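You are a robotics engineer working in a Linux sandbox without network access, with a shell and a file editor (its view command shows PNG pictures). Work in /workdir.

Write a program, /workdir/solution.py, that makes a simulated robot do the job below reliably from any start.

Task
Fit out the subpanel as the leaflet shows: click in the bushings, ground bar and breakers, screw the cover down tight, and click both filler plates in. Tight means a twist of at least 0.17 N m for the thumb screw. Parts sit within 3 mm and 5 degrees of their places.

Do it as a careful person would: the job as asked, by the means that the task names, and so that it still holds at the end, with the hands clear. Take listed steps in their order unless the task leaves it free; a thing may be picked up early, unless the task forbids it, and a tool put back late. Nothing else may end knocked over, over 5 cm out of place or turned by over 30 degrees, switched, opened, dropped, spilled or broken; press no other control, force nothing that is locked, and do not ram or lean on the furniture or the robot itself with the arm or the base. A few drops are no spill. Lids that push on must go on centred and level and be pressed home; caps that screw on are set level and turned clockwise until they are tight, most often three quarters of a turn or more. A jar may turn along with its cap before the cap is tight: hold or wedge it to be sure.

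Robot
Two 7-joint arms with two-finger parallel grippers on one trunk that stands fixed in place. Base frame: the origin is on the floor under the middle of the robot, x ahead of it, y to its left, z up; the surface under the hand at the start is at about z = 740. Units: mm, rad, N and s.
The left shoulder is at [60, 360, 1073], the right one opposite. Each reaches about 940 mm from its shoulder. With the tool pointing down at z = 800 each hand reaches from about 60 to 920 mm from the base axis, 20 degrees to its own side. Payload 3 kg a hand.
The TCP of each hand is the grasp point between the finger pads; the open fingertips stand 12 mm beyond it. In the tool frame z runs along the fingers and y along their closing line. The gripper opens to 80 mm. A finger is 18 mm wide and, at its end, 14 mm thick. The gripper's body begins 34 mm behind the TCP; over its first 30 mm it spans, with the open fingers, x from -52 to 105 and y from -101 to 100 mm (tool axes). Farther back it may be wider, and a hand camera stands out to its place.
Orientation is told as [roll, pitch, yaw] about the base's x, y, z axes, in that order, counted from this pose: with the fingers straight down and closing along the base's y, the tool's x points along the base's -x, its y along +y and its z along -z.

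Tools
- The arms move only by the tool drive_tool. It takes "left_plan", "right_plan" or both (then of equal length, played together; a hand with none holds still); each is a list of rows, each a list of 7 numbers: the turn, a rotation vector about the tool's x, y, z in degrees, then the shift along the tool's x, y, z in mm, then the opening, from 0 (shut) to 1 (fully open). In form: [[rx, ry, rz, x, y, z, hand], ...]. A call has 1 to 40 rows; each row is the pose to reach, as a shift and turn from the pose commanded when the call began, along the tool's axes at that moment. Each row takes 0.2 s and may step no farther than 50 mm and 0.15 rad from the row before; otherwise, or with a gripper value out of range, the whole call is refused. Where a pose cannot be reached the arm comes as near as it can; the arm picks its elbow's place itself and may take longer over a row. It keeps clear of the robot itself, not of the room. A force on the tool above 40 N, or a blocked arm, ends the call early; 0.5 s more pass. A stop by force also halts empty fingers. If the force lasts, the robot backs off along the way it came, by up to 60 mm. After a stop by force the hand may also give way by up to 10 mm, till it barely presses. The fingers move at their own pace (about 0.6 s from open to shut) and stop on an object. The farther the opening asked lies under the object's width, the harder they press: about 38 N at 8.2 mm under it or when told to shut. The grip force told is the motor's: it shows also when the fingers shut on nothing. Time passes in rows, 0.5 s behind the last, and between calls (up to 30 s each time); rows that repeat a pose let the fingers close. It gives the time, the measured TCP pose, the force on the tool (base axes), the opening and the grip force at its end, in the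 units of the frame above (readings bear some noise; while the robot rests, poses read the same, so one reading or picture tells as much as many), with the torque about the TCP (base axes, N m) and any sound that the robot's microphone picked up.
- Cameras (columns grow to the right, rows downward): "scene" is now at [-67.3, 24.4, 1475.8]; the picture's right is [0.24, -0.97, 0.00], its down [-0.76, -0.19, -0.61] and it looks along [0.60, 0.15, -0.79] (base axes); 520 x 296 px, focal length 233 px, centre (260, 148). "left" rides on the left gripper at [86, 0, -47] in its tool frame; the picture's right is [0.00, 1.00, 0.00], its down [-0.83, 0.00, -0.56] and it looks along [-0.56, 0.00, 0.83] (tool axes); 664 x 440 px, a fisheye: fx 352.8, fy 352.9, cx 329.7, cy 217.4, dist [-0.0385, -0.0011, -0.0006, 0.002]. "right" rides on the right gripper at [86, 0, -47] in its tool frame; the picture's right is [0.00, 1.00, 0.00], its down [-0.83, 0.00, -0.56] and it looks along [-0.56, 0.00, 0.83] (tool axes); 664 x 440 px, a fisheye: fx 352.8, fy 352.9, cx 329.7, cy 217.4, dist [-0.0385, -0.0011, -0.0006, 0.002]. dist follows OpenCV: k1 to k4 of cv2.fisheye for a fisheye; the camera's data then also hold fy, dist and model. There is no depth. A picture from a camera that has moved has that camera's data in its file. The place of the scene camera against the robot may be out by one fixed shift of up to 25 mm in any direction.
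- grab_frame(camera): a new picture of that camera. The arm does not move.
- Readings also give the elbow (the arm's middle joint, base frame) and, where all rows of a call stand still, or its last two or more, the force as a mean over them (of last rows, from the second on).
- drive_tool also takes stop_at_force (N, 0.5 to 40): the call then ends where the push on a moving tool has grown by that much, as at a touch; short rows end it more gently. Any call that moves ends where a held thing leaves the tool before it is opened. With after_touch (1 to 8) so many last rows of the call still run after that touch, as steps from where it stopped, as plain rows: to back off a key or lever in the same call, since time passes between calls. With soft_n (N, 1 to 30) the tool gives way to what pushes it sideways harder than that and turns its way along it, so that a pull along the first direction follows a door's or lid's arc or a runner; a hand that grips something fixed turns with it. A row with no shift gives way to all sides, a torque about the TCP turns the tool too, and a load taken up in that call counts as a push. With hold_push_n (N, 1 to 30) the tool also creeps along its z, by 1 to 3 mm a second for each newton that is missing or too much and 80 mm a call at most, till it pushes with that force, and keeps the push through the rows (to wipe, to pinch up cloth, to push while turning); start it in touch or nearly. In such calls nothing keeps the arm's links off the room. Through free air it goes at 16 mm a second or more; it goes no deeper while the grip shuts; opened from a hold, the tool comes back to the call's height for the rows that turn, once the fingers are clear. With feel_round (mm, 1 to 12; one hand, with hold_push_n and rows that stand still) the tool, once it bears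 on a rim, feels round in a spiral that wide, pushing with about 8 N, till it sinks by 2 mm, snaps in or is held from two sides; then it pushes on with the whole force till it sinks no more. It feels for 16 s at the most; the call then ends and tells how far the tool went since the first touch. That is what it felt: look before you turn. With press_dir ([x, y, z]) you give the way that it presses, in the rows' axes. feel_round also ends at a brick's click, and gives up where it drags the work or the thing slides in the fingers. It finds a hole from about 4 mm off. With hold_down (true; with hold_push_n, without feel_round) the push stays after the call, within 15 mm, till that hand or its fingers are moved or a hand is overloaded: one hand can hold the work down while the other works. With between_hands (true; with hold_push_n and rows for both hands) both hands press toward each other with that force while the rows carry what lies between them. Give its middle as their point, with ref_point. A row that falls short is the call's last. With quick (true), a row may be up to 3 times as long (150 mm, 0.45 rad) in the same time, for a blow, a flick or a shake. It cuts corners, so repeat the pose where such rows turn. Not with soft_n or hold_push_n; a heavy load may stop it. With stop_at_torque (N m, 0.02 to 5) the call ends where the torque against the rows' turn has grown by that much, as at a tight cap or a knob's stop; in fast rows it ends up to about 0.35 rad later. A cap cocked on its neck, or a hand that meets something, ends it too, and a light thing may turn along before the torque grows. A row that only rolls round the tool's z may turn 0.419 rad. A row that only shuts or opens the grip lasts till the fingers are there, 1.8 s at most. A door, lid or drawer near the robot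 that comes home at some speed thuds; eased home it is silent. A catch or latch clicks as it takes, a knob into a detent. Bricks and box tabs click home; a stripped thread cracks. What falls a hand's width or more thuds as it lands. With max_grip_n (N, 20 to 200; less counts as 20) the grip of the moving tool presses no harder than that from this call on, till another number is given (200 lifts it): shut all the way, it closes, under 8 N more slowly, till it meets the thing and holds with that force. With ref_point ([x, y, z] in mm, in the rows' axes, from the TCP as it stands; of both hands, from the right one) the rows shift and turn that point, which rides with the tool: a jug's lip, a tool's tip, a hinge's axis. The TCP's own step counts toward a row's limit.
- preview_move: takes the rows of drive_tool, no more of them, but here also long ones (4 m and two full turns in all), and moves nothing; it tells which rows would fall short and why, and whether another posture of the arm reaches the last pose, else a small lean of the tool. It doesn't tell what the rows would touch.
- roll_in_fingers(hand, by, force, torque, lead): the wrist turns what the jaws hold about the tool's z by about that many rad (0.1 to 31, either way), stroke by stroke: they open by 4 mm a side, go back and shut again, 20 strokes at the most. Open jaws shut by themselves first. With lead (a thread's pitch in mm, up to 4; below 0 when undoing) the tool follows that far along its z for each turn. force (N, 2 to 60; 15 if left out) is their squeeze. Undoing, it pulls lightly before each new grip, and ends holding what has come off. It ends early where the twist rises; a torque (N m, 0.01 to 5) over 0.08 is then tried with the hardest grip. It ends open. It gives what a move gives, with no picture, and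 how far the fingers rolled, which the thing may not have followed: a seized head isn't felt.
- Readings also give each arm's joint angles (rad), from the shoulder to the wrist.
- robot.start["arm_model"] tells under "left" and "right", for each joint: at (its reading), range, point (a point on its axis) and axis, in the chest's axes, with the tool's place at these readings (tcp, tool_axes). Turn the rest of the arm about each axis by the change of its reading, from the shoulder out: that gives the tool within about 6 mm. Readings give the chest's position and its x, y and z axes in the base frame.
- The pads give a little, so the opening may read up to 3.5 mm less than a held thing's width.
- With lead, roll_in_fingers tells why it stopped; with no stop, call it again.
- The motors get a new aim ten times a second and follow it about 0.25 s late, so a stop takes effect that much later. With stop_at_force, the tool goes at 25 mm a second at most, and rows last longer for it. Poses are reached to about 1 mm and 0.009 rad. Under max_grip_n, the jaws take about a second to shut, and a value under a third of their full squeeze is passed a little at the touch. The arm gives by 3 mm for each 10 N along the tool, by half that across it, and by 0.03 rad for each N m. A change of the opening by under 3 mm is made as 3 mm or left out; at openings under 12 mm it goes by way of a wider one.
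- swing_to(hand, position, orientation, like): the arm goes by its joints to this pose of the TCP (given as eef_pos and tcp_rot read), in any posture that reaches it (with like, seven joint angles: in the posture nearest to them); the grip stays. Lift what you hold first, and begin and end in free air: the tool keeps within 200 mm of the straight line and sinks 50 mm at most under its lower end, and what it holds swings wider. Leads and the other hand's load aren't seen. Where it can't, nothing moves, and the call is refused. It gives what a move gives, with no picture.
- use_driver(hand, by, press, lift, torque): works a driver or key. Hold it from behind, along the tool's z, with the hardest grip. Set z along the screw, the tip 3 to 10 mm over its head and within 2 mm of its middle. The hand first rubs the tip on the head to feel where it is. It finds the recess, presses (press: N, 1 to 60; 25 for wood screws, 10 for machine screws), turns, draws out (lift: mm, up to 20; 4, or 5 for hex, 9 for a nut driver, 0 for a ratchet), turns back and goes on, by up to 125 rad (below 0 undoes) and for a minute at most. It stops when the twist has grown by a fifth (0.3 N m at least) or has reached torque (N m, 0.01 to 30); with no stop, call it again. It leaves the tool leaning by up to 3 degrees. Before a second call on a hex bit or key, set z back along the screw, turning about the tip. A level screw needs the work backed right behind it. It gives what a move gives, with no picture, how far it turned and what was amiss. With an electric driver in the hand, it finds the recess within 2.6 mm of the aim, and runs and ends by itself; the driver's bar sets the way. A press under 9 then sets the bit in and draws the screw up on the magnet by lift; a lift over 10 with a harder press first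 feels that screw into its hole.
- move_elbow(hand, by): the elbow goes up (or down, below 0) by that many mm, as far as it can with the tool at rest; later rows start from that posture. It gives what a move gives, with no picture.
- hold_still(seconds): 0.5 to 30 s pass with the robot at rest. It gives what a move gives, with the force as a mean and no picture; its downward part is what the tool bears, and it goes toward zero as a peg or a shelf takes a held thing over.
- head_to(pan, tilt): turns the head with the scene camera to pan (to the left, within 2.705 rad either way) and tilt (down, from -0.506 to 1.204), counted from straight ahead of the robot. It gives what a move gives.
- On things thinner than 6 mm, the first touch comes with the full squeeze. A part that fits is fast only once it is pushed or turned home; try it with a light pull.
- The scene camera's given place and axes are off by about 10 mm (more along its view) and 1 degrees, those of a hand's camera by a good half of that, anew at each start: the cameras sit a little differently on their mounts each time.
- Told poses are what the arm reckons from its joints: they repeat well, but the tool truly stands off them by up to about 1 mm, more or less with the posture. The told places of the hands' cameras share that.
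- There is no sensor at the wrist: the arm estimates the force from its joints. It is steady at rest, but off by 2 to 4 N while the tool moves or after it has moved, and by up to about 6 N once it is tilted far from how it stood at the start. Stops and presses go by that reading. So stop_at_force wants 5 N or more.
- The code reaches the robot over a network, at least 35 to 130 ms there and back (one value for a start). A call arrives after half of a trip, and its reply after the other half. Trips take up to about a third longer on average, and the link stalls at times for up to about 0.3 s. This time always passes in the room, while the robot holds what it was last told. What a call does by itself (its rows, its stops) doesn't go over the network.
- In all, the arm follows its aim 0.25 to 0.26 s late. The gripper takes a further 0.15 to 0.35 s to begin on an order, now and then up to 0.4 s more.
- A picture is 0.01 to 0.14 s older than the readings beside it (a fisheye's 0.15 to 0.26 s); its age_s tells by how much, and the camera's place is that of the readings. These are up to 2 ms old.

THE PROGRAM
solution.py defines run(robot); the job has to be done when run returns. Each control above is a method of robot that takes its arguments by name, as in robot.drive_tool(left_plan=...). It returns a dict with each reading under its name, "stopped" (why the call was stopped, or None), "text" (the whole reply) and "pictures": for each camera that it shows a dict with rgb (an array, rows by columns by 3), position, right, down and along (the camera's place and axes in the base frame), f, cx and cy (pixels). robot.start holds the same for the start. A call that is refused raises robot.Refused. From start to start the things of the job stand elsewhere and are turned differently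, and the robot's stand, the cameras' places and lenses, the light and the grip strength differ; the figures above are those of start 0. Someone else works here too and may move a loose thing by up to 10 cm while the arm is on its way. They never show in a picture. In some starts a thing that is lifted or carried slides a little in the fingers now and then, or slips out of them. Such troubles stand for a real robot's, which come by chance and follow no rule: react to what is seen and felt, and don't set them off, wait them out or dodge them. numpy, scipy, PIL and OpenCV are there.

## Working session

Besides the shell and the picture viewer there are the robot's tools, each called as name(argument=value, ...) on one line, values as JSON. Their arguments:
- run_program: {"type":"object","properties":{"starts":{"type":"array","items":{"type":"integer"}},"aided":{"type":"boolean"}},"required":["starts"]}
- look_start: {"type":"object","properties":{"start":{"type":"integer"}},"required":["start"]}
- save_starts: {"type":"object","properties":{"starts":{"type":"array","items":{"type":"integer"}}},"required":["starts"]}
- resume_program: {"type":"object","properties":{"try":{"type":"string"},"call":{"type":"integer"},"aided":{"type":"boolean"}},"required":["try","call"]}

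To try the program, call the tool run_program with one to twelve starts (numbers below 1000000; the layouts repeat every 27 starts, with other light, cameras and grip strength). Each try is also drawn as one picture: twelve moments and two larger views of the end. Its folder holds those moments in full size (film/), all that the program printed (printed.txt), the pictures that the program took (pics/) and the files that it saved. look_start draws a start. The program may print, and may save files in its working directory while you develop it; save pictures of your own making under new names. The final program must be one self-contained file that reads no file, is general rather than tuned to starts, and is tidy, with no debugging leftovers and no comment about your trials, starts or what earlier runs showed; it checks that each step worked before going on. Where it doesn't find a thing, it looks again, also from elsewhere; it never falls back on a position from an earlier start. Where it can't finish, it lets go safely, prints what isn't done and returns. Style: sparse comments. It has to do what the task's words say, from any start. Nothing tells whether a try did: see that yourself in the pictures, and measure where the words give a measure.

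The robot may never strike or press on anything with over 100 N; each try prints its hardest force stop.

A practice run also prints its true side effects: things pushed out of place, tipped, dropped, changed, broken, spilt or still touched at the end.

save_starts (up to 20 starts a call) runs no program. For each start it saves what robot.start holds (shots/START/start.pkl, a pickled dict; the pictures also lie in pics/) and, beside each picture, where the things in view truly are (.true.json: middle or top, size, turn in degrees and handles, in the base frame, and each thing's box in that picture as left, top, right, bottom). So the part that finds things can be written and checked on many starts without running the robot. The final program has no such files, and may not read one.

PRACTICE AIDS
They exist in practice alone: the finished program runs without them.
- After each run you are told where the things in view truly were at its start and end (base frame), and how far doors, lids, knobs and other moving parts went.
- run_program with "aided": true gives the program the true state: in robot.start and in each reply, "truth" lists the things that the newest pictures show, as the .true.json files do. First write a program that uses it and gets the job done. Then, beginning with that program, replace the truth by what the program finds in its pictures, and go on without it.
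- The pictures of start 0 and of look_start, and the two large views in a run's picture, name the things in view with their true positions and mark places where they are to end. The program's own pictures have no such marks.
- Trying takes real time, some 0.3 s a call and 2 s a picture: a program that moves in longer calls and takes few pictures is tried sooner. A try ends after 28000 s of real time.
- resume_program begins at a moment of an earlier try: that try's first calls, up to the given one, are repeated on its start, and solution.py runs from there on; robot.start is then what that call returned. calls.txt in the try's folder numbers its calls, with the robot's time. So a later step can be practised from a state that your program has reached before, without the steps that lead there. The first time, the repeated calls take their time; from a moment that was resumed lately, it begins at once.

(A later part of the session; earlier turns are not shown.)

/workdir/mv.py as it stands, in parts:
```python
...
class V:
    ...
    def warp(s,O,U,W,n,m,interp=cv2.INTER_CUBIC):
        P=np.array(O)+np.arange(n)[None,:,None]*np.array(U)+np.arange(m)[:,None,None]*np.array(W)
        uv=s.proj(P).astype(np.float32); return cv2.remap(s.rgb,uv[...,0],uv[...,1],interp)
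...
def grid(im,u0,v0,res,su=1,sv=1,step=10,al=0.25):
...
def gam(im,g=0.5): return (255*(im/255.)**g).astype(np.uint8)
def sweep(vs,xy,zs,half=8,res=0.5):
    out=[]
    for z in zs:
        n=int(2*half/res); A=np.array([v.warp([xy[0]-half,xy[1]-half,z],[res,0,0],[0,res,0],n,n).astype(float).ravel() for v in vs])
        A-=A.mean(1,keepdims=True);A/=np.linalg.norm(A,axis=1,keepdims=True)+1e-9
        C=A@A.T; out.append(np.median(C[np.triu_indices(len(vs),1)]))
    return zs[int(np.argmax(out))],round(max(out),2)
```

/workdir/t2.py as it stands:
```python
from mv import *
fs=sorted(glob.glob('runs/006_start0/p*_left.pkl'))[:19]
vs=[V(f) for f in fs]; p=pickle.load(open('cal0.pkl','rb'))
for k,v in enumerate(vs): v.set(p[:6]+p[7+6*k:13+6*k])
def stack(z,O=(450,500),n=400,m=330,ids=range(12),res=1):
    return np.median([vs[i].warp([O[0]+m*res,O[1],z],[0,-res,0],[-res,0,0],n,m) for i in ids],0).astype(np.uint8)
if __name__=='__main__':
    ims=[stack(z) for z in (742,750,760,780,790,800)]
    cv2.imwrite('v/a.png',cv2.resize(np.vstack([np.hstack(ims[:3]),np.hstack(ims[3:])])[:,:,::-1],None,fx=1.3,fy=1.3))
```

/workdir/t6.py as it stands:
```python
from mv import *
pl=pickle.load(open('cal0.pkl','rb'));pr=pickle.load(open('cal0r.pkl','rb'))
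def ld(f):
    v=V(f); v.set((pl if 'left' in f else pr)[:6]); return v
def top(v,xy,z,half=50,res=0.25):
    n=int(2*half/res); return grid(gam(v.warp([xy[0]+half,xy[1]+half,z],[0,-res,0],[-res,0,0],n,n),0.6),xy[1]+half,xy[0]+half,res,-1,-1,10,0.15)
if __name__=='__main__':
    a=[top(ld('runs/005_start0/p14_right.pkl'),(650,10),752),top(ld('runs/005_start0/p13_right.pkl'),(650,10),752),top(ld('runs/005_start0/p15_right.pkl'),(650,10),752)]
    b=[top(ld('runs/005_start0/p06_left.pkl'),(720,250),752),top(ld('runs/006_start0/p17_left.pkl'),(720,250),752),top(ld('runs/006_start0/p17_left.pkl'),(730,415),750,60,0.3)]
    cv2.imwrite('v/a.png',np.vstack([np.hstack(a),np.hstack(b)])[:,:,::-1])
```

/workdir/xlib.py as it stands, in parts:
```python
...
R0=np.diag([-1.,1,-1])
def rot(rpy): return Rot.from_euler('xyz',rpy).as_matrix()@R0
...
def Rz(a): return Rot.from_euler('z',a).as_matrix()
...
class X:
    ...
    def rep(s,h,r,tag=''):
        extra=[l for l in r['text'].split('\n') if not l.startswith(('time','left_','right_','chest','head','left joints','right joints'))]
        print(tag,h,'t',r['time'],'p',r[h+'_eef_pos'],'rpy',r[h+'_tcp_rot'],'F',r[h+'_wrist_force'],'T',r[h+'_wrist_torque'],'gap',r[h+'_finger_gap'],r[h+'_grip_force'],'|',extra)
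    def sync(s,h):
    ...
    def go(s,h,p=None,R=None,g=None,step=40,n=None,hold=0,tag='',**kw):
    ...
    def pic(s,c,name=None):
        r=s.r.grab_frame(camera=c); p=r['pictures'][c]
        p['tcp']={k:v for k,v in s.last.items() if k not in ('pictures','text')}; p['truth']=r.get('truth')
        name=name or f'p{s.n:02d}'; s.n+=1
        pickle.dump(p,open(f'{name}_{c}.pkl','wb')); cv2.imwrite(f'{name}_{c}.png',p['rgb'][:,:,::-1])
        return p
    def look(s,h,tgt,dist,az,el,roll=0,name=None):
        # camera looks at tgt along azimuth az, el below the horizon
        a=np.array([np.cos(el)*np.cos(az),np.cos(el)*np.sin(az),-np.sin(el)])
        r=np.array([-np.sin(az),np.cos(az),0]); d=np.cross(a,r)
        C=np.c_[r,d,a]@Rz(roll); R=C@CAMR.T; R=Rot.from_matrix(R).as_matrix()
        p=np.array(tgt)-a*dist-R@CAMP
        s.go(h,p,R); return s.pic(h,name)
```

```bash
cd /workdir; cat > exp.py <<'E'
def run(robot):
    x=X(robot); D=np.radians
    S=np.array([500,-80,1000.])
    x.go('right',[450,-150,1000],[0,0,1.57])
    x.go('left',[500,300,1050],[0,0,-1.2])
    x.look('left',S+[0,0,-15],175,D(-90),D(0))
    def show(h,name):
        x.go(h,x.cmd[h][0]*[1,1,0]+[0,0,900]); x.go(h,S+[0,-60,0],[0,0,1.57]); x.go(h,S,hold=1); x.pic('left',name+'0'); x.pic(h,name+'0')
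        x.go(h,S,Rz(1.57+0.5)@R0,hold=1); x.pic('left',name+'1')
        x.go(h,S,Rz(1.57)@rot([0,-0.9,0]),hold=1); x.pic('left',name+'2')
        x.go(h,S+[0,-60,0],[0,0,1.57])
    def pick(xy,z,yaw,g):
        x.go('right',[*xy,880],[0,0,yaw],g=g); x.go('right',[*xy,z+25]); x.go('right',[*xy,z],stop_at_force=8); x.go('right',g=0,hold=5)
    def put(xy,z,yaw,g):
        x.go('right',[*xy,880],[0,0,yaw]); x.go('right',[*xy,z+15]); x.go('right',[*xy,z-3],stop_at_force=6); x.go('right',g=g,hold=4); x.go('right',[*xy,880])
    pick((433,-74),740+18+12,1.57,0.6); show('right','bush'); put((433,-74),770,1.57,0.6)
    pick((589,-185),740+23+12,1.57,0.6); show('right','screw'); put((589,-185),775,1.57,0.6)
    pick((605-np.cos(D(18))*11,-41+np.sin(D(18))*-11),740+8+12,D(18),1.0); show('right','gf'); put((330,-200),760,D(18),1.0)
    pick((641,-7),740+13+12,D(85),0.3); show('right','fill'); put((641,-7),765,D(85),0.3)
E
cat xlib.py exp.py > solution.py; cat > t8.py <<'E'
from t6 import *
v=ld('runs/005_start0/p14_right.pkl');w=ld('runs/005_start0/p15_right.pkl')
cv2.imwrite('v/a.png',np.hstack([top(v,(605,-41),758,60,0.25),top(w,(605,-41),758,60,0.25),top(w,(517,-66),758,60,0.25)])[:,:,::-1])
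E
python3 t8.py
```

```text
(no output)
```

View /workdir/v/a.png

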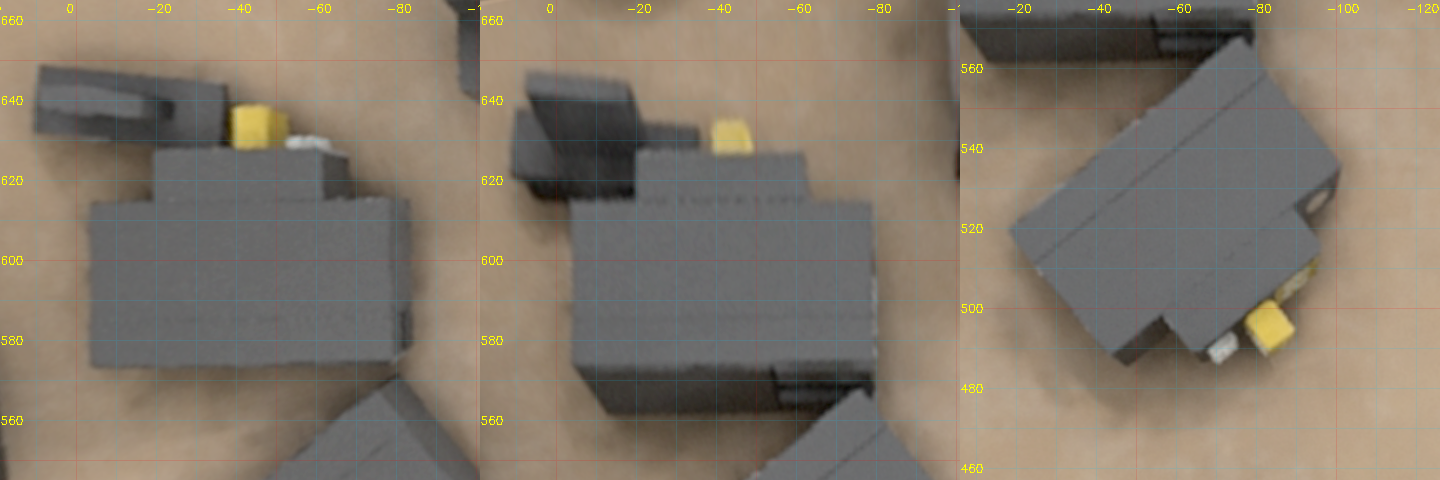

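```bash
cd /workdir; python3 - <<'E'
s=open('exp.py').read()
s=s.replace("pick((605-np.cos(D(18))*11,-41+np.sin(D(18))*-11),740+8+12,D(18),1.0)","pick((600,-41.2),740+6+12,D(1.5),1.0)").replace("put((330,-200),760,D(18),1.0)","put((330,-200),758,D(0),1.0)")
open('exp.py','w').write(s)
E
cat xlib.py exp.py > solution.py
```

```text
(no output)
```

run_program(starts=[0])

```text
start 0: the program ran to its end; ended at 110 s after 80 calls; force stops 5, the hardest at 63 N; side effects: none; picture: runs/008_start0/film.png
truly, at the start (base frame, mm): panel cover middle [539.0, 694.0, 759.0], turned 22.0 degrees; cable bushing middle [748.0, 91.0, 751.0], turned 8.0 degrees; cable bushing middle [762.0, 145.0, 751.0], turned 167.0 degrees; cable bushing middle [686.0, -183.0, 751.0], turned 13.0 degrees; cable bushing middle [433.0, -74.0, 751.0], turned 151.0 degrees; ground bar middle [730.0, 415.0, 745.0], turned -106.0 degrees; fifty amp breaker middle [676.0, -119.0, 773.0], turned -89.0 degrees; thirty amp breaker middle [563.0, 73.0, 759.0], turned 25.0 degrees; twenty amp breaker middle [334.0, -27.0, 749.0], turned -174.0 degrees; ground fault breaker middle [605.0, -41.0, 749.0], turned 18.0 degrees; fifteen amp breaker middle [745.0, -13.0, 749.0], turned 87.0 degrees; twenty amp breaker middle [467.0, -238.0, 749.0], turned -43.0 degrees; ground fault breaker middle [517.0, -66.0, 749.0], turned -123.0 degrees; fifteen amp breaker middle [448.0, 53.0, 749.0], turned -20.0 degrees; thumb screw middle [589.0, -185.0, 755.0], turned -5.0 degrees; thumb screw middle [758.0, -232.0, 755.0], turned -165.0 degrees
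truly, at the end (base frame, mm): panel cover middle [539.0, 694.0, 759.0], turned 22.0 degrees; cable bushing middle [748.0, 91.0, 751.0], turned 8.0 degrees; cable bushing middle [762.0, 145.0, 751.0], turned 167.0 degrees; cable bushing middle [686.0, -183.0, 751.0], turned 13.0 degrees; cable bushing middle [433.0, -74.0, 751.0], turned 156.0 degrees; ground bar middle [730.0, 415.0, 745.0], turned -106.0 degrees; fifty amp breaker middle [676.0, -119.0, 773.0], turned -89.0 degrees; thirty amp breaker middle [563.0, 73.0, 759.0], turned 25.0 degrees; twenty amp breaker middle [334.0, -27.0, 749.0], turned -174.0 degrees; ground fault breaker middle [337.0, -199.0, 749.0], turned 17.0 degrees; fifteen amp breaker middle [745.0, -13.0, 749.0], turned 87.0 degrees; twenty amp breaker middle [467.0, -238.0, 749.0], turned -43.0 degrees; ground fault breaker middle [517.0, -66.0, 749.0], turned -123.0 degrees; fifteen amp breaker middle [448.0, 53.0, 749.0], turned -20.0 degrees; thumb screw middle [588.0, -185.0, 755.0], turned -6.0 degrees; thumb screw middle [758.0, -232.0, 755.0], turned -165.0 degrees
 880.0] rpy [0.005, -0.003, 0.714] F [-2.0, 1.0, -1.1] T [-0.14, -0.22, -0.01] gap 0.0 26.9 | ['stops so far: 5, the hardest at 63 N']
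 right t 91.5 p [480.1, -107.5, 899.9] rpy [0.005, -0.005, 0.714] F [-1.9, 0.2, 0.7] T [-0.06, -0.13, -0.08] gap 0.0 27.0 | ['stops so far: 5, the hardest at 63 N']
 right t 93.6 p [499.8, -139.4, 999.8] rpy [0.002, 0.003, 1.571] F [-1.1, 0.6, 0.2] T [-0.04, -0.01, -0.01] gap 0.0 27.0 | ['stops so far: 5, the hardest at 63 N']
 right t 94.8 p [507.6, -88.6, 997.3] rpy [-0.004, -0.068, 1.569] F [-1.4, -31.6, -0.7] T [2.56, -0.15, 0.52] gap 0.0 27.3 | ['stops so far: 5, the hardest at 63 N']
 right t 96.7 p [509.1, -89.4, 998.0] rpy [0.026, -0.072, 2.047] F [26.6, -20.9, -6.8] T [1.46, 2.2, -0.33] gap 0.0 27.4 | ['stops so far: 5, the hardest at 63 N']
 right t 99.2 p [500.3, -79.8, 1000.4] rpy [-0.003, -0.895, 1.573] F [-3.4, 0.8, 0.8] T [-0.4, -0.08, -0.49] gap 0.0 27.7 | ['stops so far: 5, the hardest at 63 N']
 right t 101.5 p [499.4, -139.7, 999.9] rpy [0.001, 0.0, 1.566] F [-1.9, 0.8, -0.2] T [0.05, -0.03, 0.05] gap 0.0 27.3 | ['stops so far: 5, the hardest at 63 N']
 right t 103.4 p [571.2, -72.6, 939.1] rpy [-0.003, 0.003, 1.529] F [-2.0, -0.2, 1.4] T [-0.03, -0.17, 0.01] gap 0.0 27.9 | ['right hand out of reach, approached as far as the arm can: row 4 (row 4: the arm would meet the other arm; short by 37.0 mm and 0.017 rad)', 'stops so far: 5, the hardest at 63 N']
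 right t 106.1 p [589.8, -54.9, 896.9] rpy [-0.002, 0.002, 1.527] F [-0.3, 0.3, 0.4] T [-0.09, 0.04, 0.12] gap 0.0 27.9 | ['right hand out of reach, approached as far as the arm can: row 2 (row 2: the arm would meet the other arm; short by 25.0 mm and 0.0 rad)', 'stops so far: 5, the hardest at 63 N']
 right t 106.9 p [589.9, -55.2, 896.7] rpy [-0.002, 0.002, 1.529] F [-0.8, 0.5, 1.1] T [-0.12, 0.01, 0.12] gap 0.0 27.4 | ['right hand out of reach, approached as far as the arm can: row 1 (row 1: the arm would meet the other arm; short by 38.0 mm and 0.0 rad)', 'stops so far: 5, the hardest at 63 N']
 right t 108.9 p [589.9, -55.1, 896.8] rpy [-0.002, 0.002, 1.529] F [-0.9, 0.6, 1.2] T [-0.12, -0.01, 0.11] gap 23.9 0.1 | ['stops so far: 5, the hardest at 63 N']
 right t 109.7 p [589.9, -55.1, 896.8] rpy [-0.002, 0.002, 1.529] F [-0.8, 0.5, 1.1] T [-0.12, 0.0, 0.12] gap 23.9 0.1 | ['right hand out of reach, approached as far as the arm can: row 1 (row 1: the arm would meet the other arm; short by 36.0 mm and 0.0 rad)', 'stops so far: 5, the hardest at 63 N']
```

```bash
cd /workdir; P=$(ls -d runs/*|tail -1); grep -v "gap 80.0" $P/printed.txt | cut -c1-220 | grep -v "| \[\]" ; python3 - <<E
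import cv2,numpy as np
rows=[]
for n in ['bush','screw','gf','fill']:
    r=[]
    for k in ['0_left','1_left','2_left','0_right']:
        im=cv2.imread('$P/'+n+k+'.png')[::-1,::-1]
        h=75 if n!='gf' else 125
        cy=185 if 'left' in k else 115
        if 'right' in k: h=int(h*1.3)
        im=im[max(0,cy-h):max(0,cy-h)+2*h,334-h:334+h]
        r.append(cv2.resize((255*(im/255.)**0.65).astype(np.uint8),(360,360),interpolation=cv2.INTER_CUBIC))
    rows.append(np.hstack(r))
cv2.imwrite('v/a.png',np.vstack(rows))
E
```

```text
 right t 29.4 p [433.6, -73.7, 770.1] rpy [-0.002, -0.002, 1.571] F [-0.9, 0.5, 0.5] T [-0.12, 0.01, 0.05] gap 25.0 38.2 | ["stopped in row 1 (right hand): the force on the tool changed by as much as was asked; the comma
 right t 54.1 p [588.2, -185.5, 774.6] rpy [0.004, 0.002, 1.567] F [-1.9, 0.8, 0.9] T [-0.16, -0.09, 0.14] gap 23.3 37.7 | ["stopped in row 1 (right hand): the force on the tool changed by as much as was asked; the comma
 right t 69.8 p [575.3, -78.2, 923.9] rpy [-0.037, 0.1, 0.382] F [-3.6, 0.2, -0.1] T [-0.12, -0.21, 0.01] gap 75.6 38.3 | ['stops so far: 1, the hardest at 59 N', 'stopped in row 5 (left hand): the force on the tool pass
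 right t 70.9 p [554.8, -89.1, 939.9] rpy [-0.061, 0.169, 0.311] F [1.4, -2.2, -3.2] T [-0.07, 0.37, -0.07] gap 75.6 38.4 | ['stops so far: 2, the hardest at 62 N', 'stopped in row 3 (left hand): the force on the tool pa
 right t 72.5 p [549.1, -91.4, 947.0] rpy [-0.019, 0.246, 0.569] F [1.1, -1.2, -2.3] T [-0.11, 0.29, -0.35] gap 75.6 38.7 | ['stops so far: 3, the hardest at 62 N', 'stopped in row 5 (left hand): the force on the tool pa
 right t 73.9 p [545.2, -89.4, 948.8] rpy [0.037, 0.166, 0.658] F [-3.2, 0.8, -1.1] T [-0.08, -0.2, 0.15] gap 75.6 37.8 | ['stops so far: 4, the hardest at 63 N', 'stopped in row 4 (right hand): the force on the tool pas
 right t 75.3 p [538.3, -105.2, 957.3] rpy [0.01, 0.23, 0.824] F [-2.4, 1.3, -3.1] T [0.0, -0.1, 0.24] gap 75.6 37.8 | ['stops so far: 5, the hardest at 63 N', 'stopped in row 4 (left hand): the force on the tool passed 
 right t 77.3 p [329.9, -200.1, 879.8] rpy [0.004, -0.003, -0.002] F [-1.1, 0.7, -0.7] T [0.0, -0.04, 0.1] gap 75.6 38.4 | ['stops so far: 5, the hardest at 63 N']
 right t 79.4 p [330.7, -198.9, 772.4] rpy [0.007, -0.003, -0.002] F [-0.6, 1.1, -0.4] T [-0.24, 0.07, 0.21] gap 75.6 38.0 | ['stops so far: 5, the hardest at 63 N']
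 right t 81.0 p [331.5, -198.7, 758.1] rpy [0.005, -0.003, 0.0] F [-2.0, 0.5, -1.3] T [-0.11, -0.16, 0.11] gap 75.6 37.9 | ['stops so far: 5, the hardest at 63 N', "stopped in row 1 (right hand): the force on the tool ch
 right t 86.8 p [480.4, -106.9, 880.1] rpy [0.005, -0.002, 0.719] F [-2.0, -0.1, -0.5] T [-0.04, -0.24, 0.0] gap 24.4 0.1 | ['right hand out of reach, approached as far as the arm can: row 6 (row 6: the arm would meet th
 right t 87.7 p [480.0, -107.4, 880.0] rpy [0.005, -0.003, 0.714] F [-2.0, 0.9, -1.1] T [-0.13, -0.21, -0.01] gap 24.4 0.0 | ['right hand out of reach, approached as far as the arm can: row 1 (row 1: the arm would meet t
 right t 88.5 p [480.0, -107.4, 880.0] rpy [0.005, -0.003, 0.714] F [-2.0, 0.9, -1.1] T [-0.14, -0.19, -0.01] gap 24.4 0.1 | ['right hand out of reach, approached as far as the arm can: row 1 (row 1: the arm would meet t
 right t 90.7 p [480.0, -107.4, 880.0] rpy [0.005, -0.003, 0.714] F [-2.0, 1.0, -1.1] T [-0.14, -0.22, -0.01] gap 0.0 26.9 | ['stops so far: 5, the hardest at 63 N']
 right t 91.5 p [480.1, -107.5, 899.9] rpy [0.005, -0.005, 0.714] F [-1.9, 0.2, 0.7] T [-0.06, -0.13, -0.08] gap 0.0 27.0 | ['stops so far: 5, the hardest at 63 N']
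 right t 93.6 p [499.8, -139.4, 999.8] rpy [0.002, 0.003, 1.571] F [-1.1, 0.6, 0.2] T [-0.04, -0.01, -0.01] gap 0.0 27.0 | ['stops so far: 5, the hardest at 63 N']
 right t 94.8 p [507.6, -88.6, 997.3] rpy [-0.004, -0.068, 1.569] F [-1.4, -31.6, -0.7] T [2.56, -0.15, 0.52] gap 0.0 27.3 | ['stops so far: 5, the hardest at 63 N']
 right t 96.7 p [509.1, -89.4, 998.0] rpy [0.026, -0.072, 2.047] F [26.6, -20.9, -6.8] T [1.46, 2.2, -0.33] gap 0.0 27.4 | ['stops so far: 5, the hardest at 63 N']
 right t 99.2 p [500.3, -79.8, 1000.4] rpy [-0.003, -0.895, 1.573] F [-3.4, 0.8, 0.8] T [-0.4, -0.08, -0.49] gap 0.0 27.7 | ['stops so far: 5, the hardest at 63 N']
 right t 101.5 p [499.4, -139.7, 999.9] rpy [0.001, 0.0, 1.566] F [-1.9, 0.8, -0.2] T [0.05, -0.03, 0.05] gap 0.0 27.3 | ['stops so far: 5, the hardest at 63 N']
 right t 103.4 p [571.2, -72.6, 939.1] rpy [-0.003, 0.003, 1.529] F [-2.0, -0.2, 1.4] T [-0.03, -0.17, 0.01] gap 0.0 27.9 | ['right hand out of reach, approached as far as the arm can: row 4 (row 4: the arm would meet th
 right t 106.1 p [589.8, -54.9, 896.9] rpy [-0.002, 0.002, 1.527] F [-0.3, 0.3, 0.4] T [-0.09, 0.04, 0.12] gap 0.0 27.9 | ['right hand out of reach, approached as far as the arm can: row 2 (row 2: the arm would meet the 
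 right t 106.9 p [589.9, -55.2, 896.7] rpy [-0.002, 0.002, 1.529] F [-0.8, 0.5, 1.1] T [-0.12, 0.01, 0.12] gap 0.0 27.4 | ['right hand out of reach, approached as far as the arm can: row 1 (row 1: the arm would meet the 
 right t 108.9 p [589.9, -55.1, 896.8] rpy [-0.002, 0.002, 1.529] F [-0.9, 0.6, 1.2] T [-0.12, -0.01, 0.11] gap 23.9 0.1 | ['stops so far: 5, the hardest at 63 N']
 right t 109.7 p [589.9, -55.1, 896.8] rpy [-0.002, 0.002, 1.529] F [-0.8, 0.5, 1.1] T [-0.12, 0.0, 0.12] gap 23.9 0.1 | ['right hand out of reach, approached as far as the arm can: row 1 (row 1: the arm would meet the o
```

View /workdir/v/a.png

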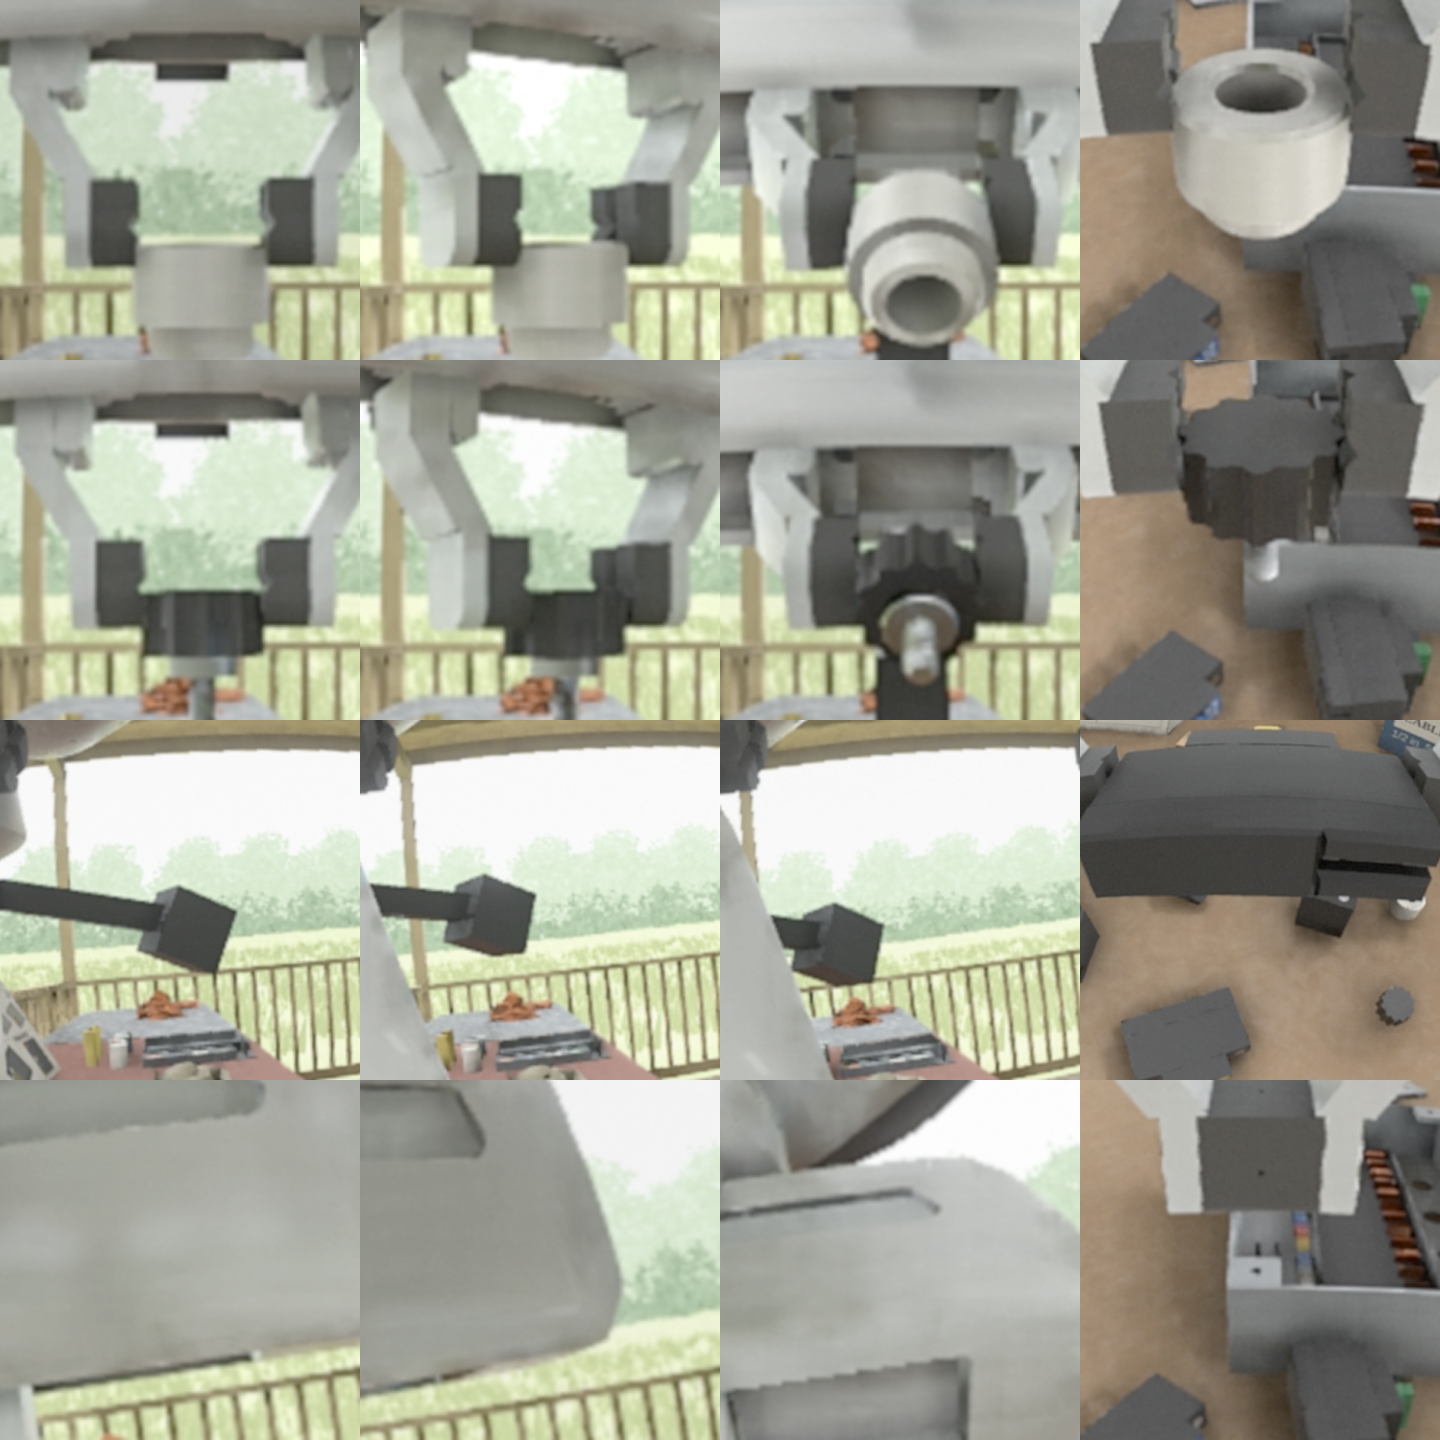

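```bash
cd /workdir; grep "stopped in row 1" runs/008_start0/printed.txt | head -1 | cut -c130-700; cat > t9.py <<'E'
from t6 import *
R0=np.diag([-1.,1,-1])
def rot(rpy): return Rot.from_euler('xyz',rpy).as_matrix()@R0
def side(f,h='right',ax=1,off=0,half=30,z0=-15,res=0.125):
    v=ld(f); t=v.p['tcp']; P=np.array(t[h+'_eef_pos']); R=rot(t[h+'_tcp_rot']); U=R[:,ax]; n=int(2*half/res)
    return grid(gam(v.warp(P-half*U+z0*R[:,2]+off*R[:,1-ax],U*res,R[:,2]*res,n,n),0.6),-half,z0,res,1,1,5,0.2)
if __name__=='__main__':
  cv2.imwrite('v/a.png',np.hstack([side('runs/008_start0/bush0_left.pkl'),side('runs/008_start0/screw0_left.pkl')])[:,:,::-1])
E
python3 t9.py
sed -i "s/'|',extra)/'|',[e[:150] for e in extra if not e.startswith('stops so')])/" xlib.py
cat > exp.py <<'E'
def run(robot):
    x=X(robot); D=np.radians
    S=np.array([500,-80,1000.])
    def show(h,name):
        x.go(h,x.cmd[h][0]*[1,1,0]+[0,0,900]); x.go(h,S+[0,-60,0],[0,0,1.57]); x.go(h,S,hold=1)
        x.go('left',[500,200,1050],[0,-0.9,-1.57]); x.look('left',S+[0,0,-15],175,D(-90),D(0),name=name+'0'); x.pic(h,name+'0')
        x.go(h,S,Rz(1.57+0.5)@R0,hold=1); x.pic('left',name+'1')
        x.go(h,S,Rz(1.57)@rot([0,-0.9,0]),hold=1); x.pic('left',name+'2')
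        x.go(h,S+[0,-60,0],[0,0,1.57]); x.go(h,S+[0,-80,0],[0,0,0],hold=1); x.pic('left',name+'3'); x.go(h,S+[0,-80,0],[0.8,0,0],hold=1); x.pic('left',name+'4')
        x.go('left',[500,350,1050],[0,-0.9,-1.57])
    def pick(xy,z,yaw,g):
        x.go('right',[*xy,880],[0,0,yaw],g=g); x.go('right',[*xy,z+25]); x.go('right',[*xy,z],stop_at_force=8); x.go('right',g=0,hold=5)
    def put(xy,z,yaw,g):
        x.go('right',x.cmd['right'][0]*[1,1,0]+[0,0,880]); x.go('right',[*xy,880],[0,0,yaw]); x.go('right',[*xy,z+15]); x.go('right',[*xy,z-3],stop_at_force=6); x.go('right',g=g,hold=4); x.go('right',[*xy,880])
    pick((600,-41.2),740+6+12,D(1.5),1.0); put((330,-200),758,D(0),1.0)
    pick((642,-7),740+13+12,D(85),0.3); show('right','fill'); put((641,-7),765,D(85),0.3)
    # how near may the hands come
    def prev(h,p,R):
        p0,Ra=x.cmd[h]; r=robot.preview_move(**{h+'_plan':[[*np.degrees(Rot.from_matrix(Ra.T@R).as_rotvec()),*(Ra.T@(np.array(p)-p0)),1]]})
        print('PREV',h,p,r['text'][:300].replace('\n',' / '),[k for k in r if k!='text']); 
    H=np.array([520,0,1000.])
    x.go('right',[500,-250,1000],[0,0,0],g=1); x.go('right',H,Rz(1.57)@rot([0,-1.57,0]))
    print(x.last['text'])
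    for name,R,dirn in [('face',Rz(-1.57)@rot([0,-1.57,0]),[0,1,0]),('above',rot([0,0,-1.57]),[0,0.5,0.5]),('45',Rz(-1.57)@rot([0,-0.8,0]),[0,0.7,0.7])]:
        x.go('left',H+[0,200,100],R); print(name,x.last['left_joint angles'])
        for d in (60,30,0): prev('left',H+np.array(dirn)*d,R)
E
cat xlib.py exp.py > solution.py
```

```text
ped in row 1 (right hand): the force on the tool changed by as much as was asked; the commanded pose now lies on the row's line, as far along as the tool got"]
```

View /workdir/v/a.png

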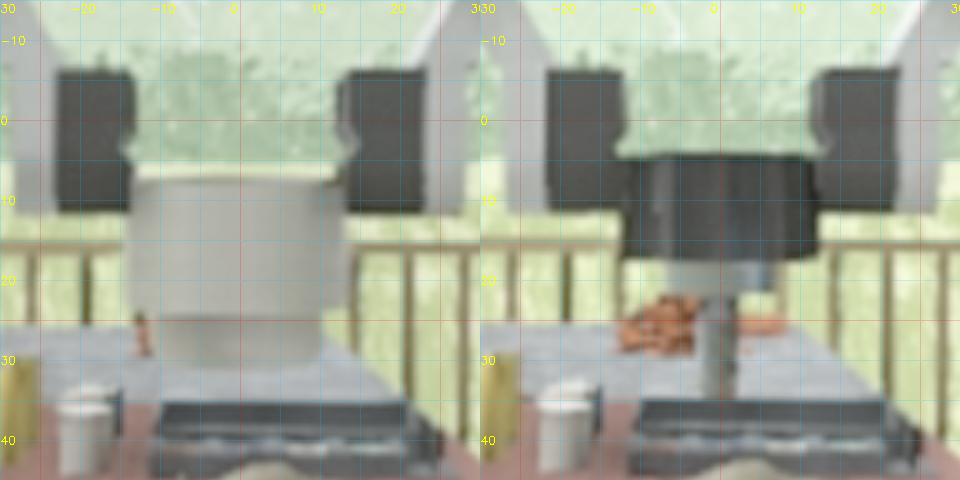

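run_program(starts=[0])

```text
start 0: the program ran to its end; ended at 75 s after 51 calls; force stops 0; side effects: none; picture: runs/009_start0/film.png
truly, at the start (base frame, mm): panel cover middle [539.0, 694.0, 759.0], turned 22.0 degrees; cable bushing middle [748.0, 91.0, 751.0], turned 8.0 degrees; cable bushing middle [762.0, 145.0, 751.0], turned 167.0 degrees; cable bushing middle [686.0, -183.0, 751.0], turned 13.0 degrees; cable bushing middle [433.0, -74.0, 751.0], turned 151.0 degrees; ground bar middle [730.0, 415.0, 745.0], turned -106.0 degrees; fifty amp breaker middle [676.0, -119.0, 773.0], turned -89.0 degrees; thirty amp breaker middle [563.0, 73.0, 759.0], turned 25.0 degrees; twenty amp breaker middle [334.0, -27.0, 749.0], turned -174.0 degrees; ground fault breaker middle [605.0, -41.0, 749.0], turned 18.0 degrees; fifteen amp breaker middle [745.0, -13.0, 749.0], turned 87.0 degrees; twenty amp breaker middle [467.0, -238.0, 749.0], turned -43.0 degrees; ground fault breaker middle [517.0, -66.0, 749.0], turned -123.0 degrees; fifteen amp breaker middle [448.0, 53.0, 749.0], turned -20.0 degrees; thumb screw middle [589.0, -185.0, 755.0], turned -5.0 degrees; thumb screw middle [758.0, -232.0, 755.0], turned -165.0 degrees
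truly, at the end (base frame, mm): panel cover middle [539.0, 694.0, 759.0], turned 22.0 degrees; cable bushing middle [748.0, 91.0, 751.0], turned 8.0 degrees; cable bushing middle [686.0, -183.0, 751.0], turned 13.0 degrees; cable bushing middle [433.0, -74.0, 751.0], turned 151.0 degrees; fifty amp breaker middle [676.0, -119.0, 773.0], turned -89.0 degrees; thirty amp breaker middle [563.0, 73.0, 759.0], turned 25.0 degrees; twenty amp breaker middle [334.0, -27.0, 749.0], turned -174.0 degrees; ground fault breaker middle [335.0, -200.0, 749.0], turned 17.0 degrees; fifteen amp breaker middle [745.0, -13.0, 749.0], turned 87.0 degrees; twenty amp breaker middle [467.0, -238.0, 749.0], turned -43.0 degrees; ground fault breaker middle [517.0, -66.0, 749.0], turned -123.0 degrees; fifteen amp breaker middle [448.0, 53.0, 749.0], turned -20.0 degrees; thumb screw middle [589.0, -185.0, 755.0], turned -5.0 degrees; thumb screw middle [758.0, -232.0, 755.0], turned -165.0 degrees; filler plate middle [641.0, -6.0, 751.0], turned -5.0 degrees
251.3, 1000.3] rpy [0.0, 0.007, 0.002] F [-0.8, 1.1, 0.3] T [-0.1, 0.19, 0.11] gap 80.0 0.0 | []
 right t 67.1 p [519.9, -0.7, 1000.4] rpy [2.07, -1.567, -0.494] F [-0.5, -0.7, 1.9] T [-0.61, -0.01, -0.42] gap 80.0 0.0 | []
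time: 67.1
left_eef_pos: [499.6, 349.6, 1050.1]
left_tcp_rot: [-0.002, -0.9, -1.573]
left_wrist_force: [1.8, -0.1, 1.5]
left_wrist_torque: [0.11, 0.45, -0.02]
left_finger_gap: 80.0
left_grip_force: 0.1
left_joint angles: [0.681, -0.244, -0.941, 2.396, 0.719, 1.239, -2.162]
left_elbow: [79.0, 430.0, 1390.9]
right_eef_pos: [519.9, -0.7, 1000.4]
right_tcp_rot: [2.07, -1.567, -0.494]
right_wrist_force: [-0.5, -0.7, 1.9]
right_wrist_torque: [-0.61, -0.01, -0.42]
right_finger_gap: 80.0
right_grip_force: 0.0
right_joint angles: [0.949, 0.335, -0.623, 2.306, 1.967, 1.543, -2.548]
right_elbow: [196.1, -252.0, 1349.1]
right joints allow a turn about the tool's z of: [4.538, -1.047]
chest position: [0.2, -0.1, 1073.1]
chest axes: [[1.0, 0.0, 0.0], [0.0, 1.0, 0.0001], [0.0, -0.0001, 1.0]]
head pan, tilt: [0.246, 0.909]
 left t 69.0 p [519.2, 199.0, 1100.1] rpy [0.705, -1.571, -2.281] F [3.5, -0.3, -0.1] T [0.13, 0.29, -0.11] gap 80.0 0.1 | []
face [0.878, -0.014, -0.991, 2.398, 1.477, 1.642, -2.395]
PREV left [ 520.   60. 1000.] every row is in reach ['stopped', 'every row is in reach', 'pictures']
PREV left [ 520.   30. 1000.] every row is in reach ['stopped', 'every row is in reach', 'pictures']
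PREV left [ 520.    0. 1000.] every row is in reach ['stopped', 'every row is in reach', 'pictures']
 left t 72.5 p [519.2, 200.5, 1100.3] rpy [-0.002, -0.002, -1.572] F [-0.7, 1.2, 0.5] T [0.02, -0.1, 0.01] gap 80.0 0.1 | []
above [0.677, -0.216, -0.323, 2.224, -0.073, 1.126, -1.18]
PREV left [ 520.   30. 1030.] every row is in reach ['stopped', 'every row is in reach', 'pictures']
PREV left [ 520.   15. 1015.] every row is in reach ['stopped', 'every row is in reach', 'pictures']
PREV left [ 520.    0. 1000.] every row is in reach ['stopped', 'every row is in reach', 'pictures']
 left t 74.8 p [519.1, 199.2, 1100.2] rpy [0.0, -0.796, -1.574] F [1.8, -1.1, 0.4] T [-0.01, 0.17, -0.03] gap 80.0 0.0 | []
45 [0.778, -0.293, -0.635, 2.374, 0.745, 1.012, -1.833]
PREV left [ 520.   42. 1042.] every row is in reach ['stopped', 'every row is in reach', 'pictures']
PREV left [ 520.   21. 1021.] every row is in reach ['stopped', 'every row is in reach', 'pictures']
PREV left [ 520.    0. 1000.] every row is in reach ['stopped', 'every row is in reach', 'pictures']
```

```bash
cd /workdir; P=$(ls -d runs/*|tail -1); python3 - <<E
from t9 import *
P='$P/'
def crop(f,cy,h):
    im=cv2.imread(P+f+'.png')[::-1,::-1,::-1]; im=im[max(0,cy-h):max(0,cy-h)+2*h,334-h:334+h]
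    return cv2.resize(gam(im,0.55),(480,480),interpolation=cv2.INTER_CUBIC)
a=np.hstack([side(P+'fill0_left.pkl'),side(P+'fill3_left.pkl',ax=0),crop('fill0_right',130,110)])
b=np.hstack([crop('fill1_left',220,65),crop('fill2_left',200,65),crop('fill4_left',210,50)])
cv2.imwrite('v/b.png',np.vstack([a,b])[:,:,::-1])
E
```

```text
(no output)
```

View /workdir/v/b.png

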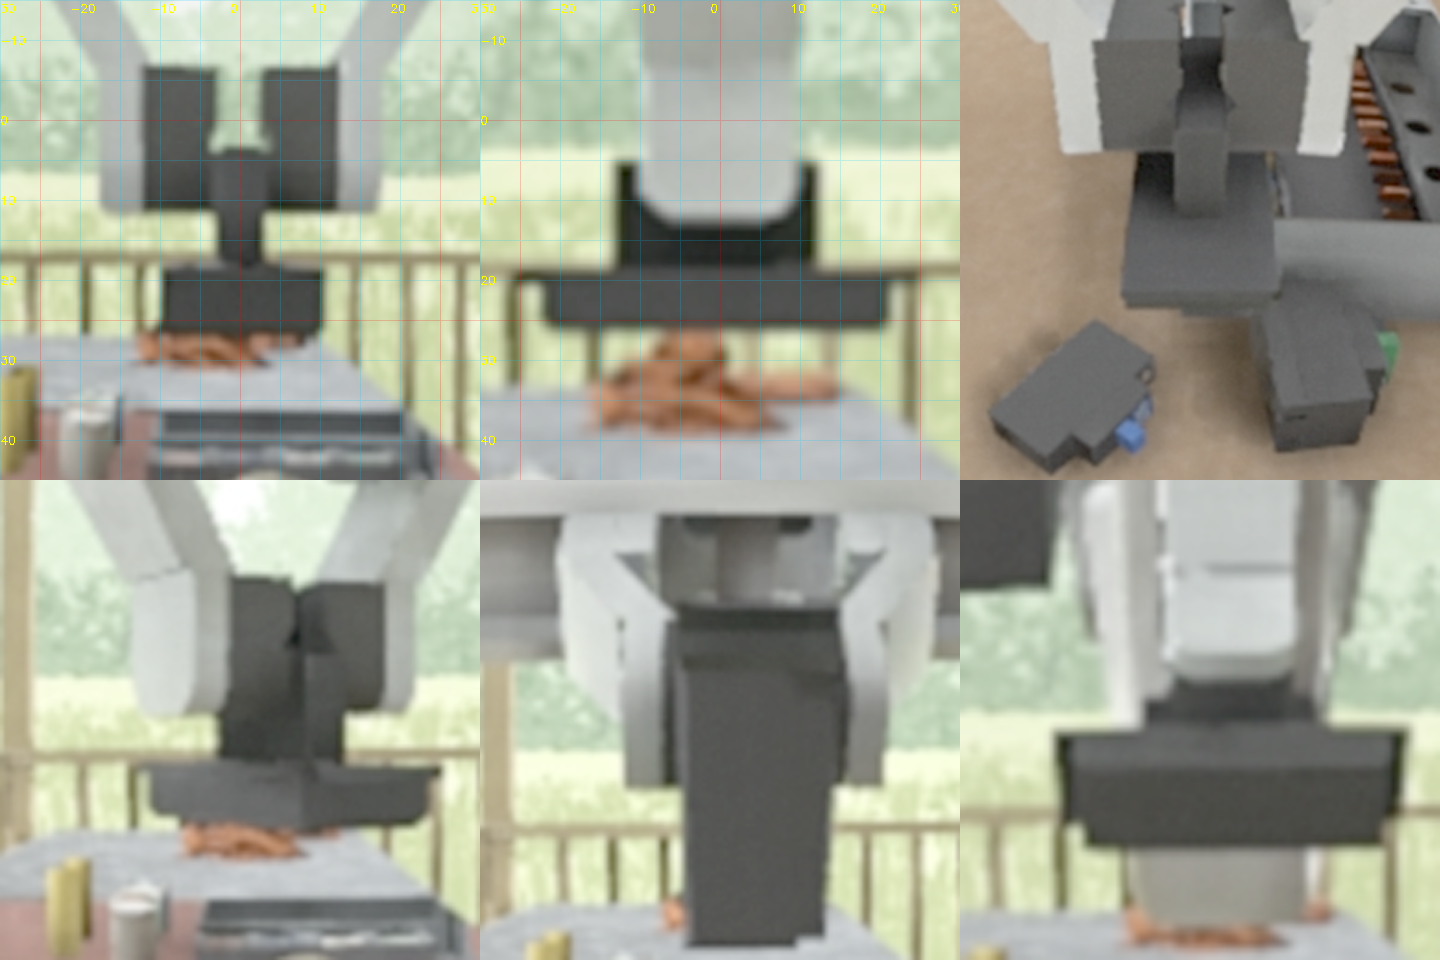

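```bash
cd /workdir; cat > t10.py <<'E'
from t6 import *
import t2
v=ld('runs/005_start0/p12_left.pkl'); ws=[t2.vs[i] for i in (18,9,10,8,0)]
a=np.radians(22); ex=np.array([np.cos(a),np.sin(a),0]); ey=np.array([-np.sin(a),np.cos(a),0]); c=np.array([539,694,740.])
for n,q in dict(h1=(-144,-83),h2=(144,-83),h3=(144,83),lab=(0,55),lab2=(60,40),hand=(40,-45),hand2=(-40,-45)).items():
    P=c+q[0]*ex+q[1]*ey; print(n,sweep([v]+ws[:3],P,np.arange(741,790,0.5),half=12))
def cv(v,z,x0,y1,w,h,res,step=10): return grid(v.warp(c+x0*ex+y1*ey+[0,0,z],ex*res,-ey*res,int(w/res),int(h/res)),x0,y1,res,1,-1,step)
import sys
A=cv(v,8,-180,115,360,230,0.45); B=cv(v,38,-70,-20,140,50,0.175,5)
w=ld('runs/007_start0/p09_right.pkl');u=t2.vs[18]
def sv(v,y): return grid(gam(v.warp(c-70*ex+y*ey+[0,0,50],ex*0.175,[0,0,-0.175],800,300)),-70,50,0.175,1,-1,5)
cv2.imwrite('v/a.png',np.vstack([A,B,sv(t2.vs[9],-52),sv(t2.vs[18],-52)])[:,:,::-1])
E
python3 t10.py
```

```text
h1 (np.float64(750.0), np.float64(0.47))
h2 (np.float64(743.5), np.float64(0.0))
h3 (np.float64(750.0), np.float64(0.11))
lab (np.float64(741.0), np.float64(0.0))
lab2 (np.float64(744.5), np.float64(0.03))
hand (np.float64(766.5), np.float64(0.34))
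hand2 (np.float64(752.5), np.float64(0.3))
```

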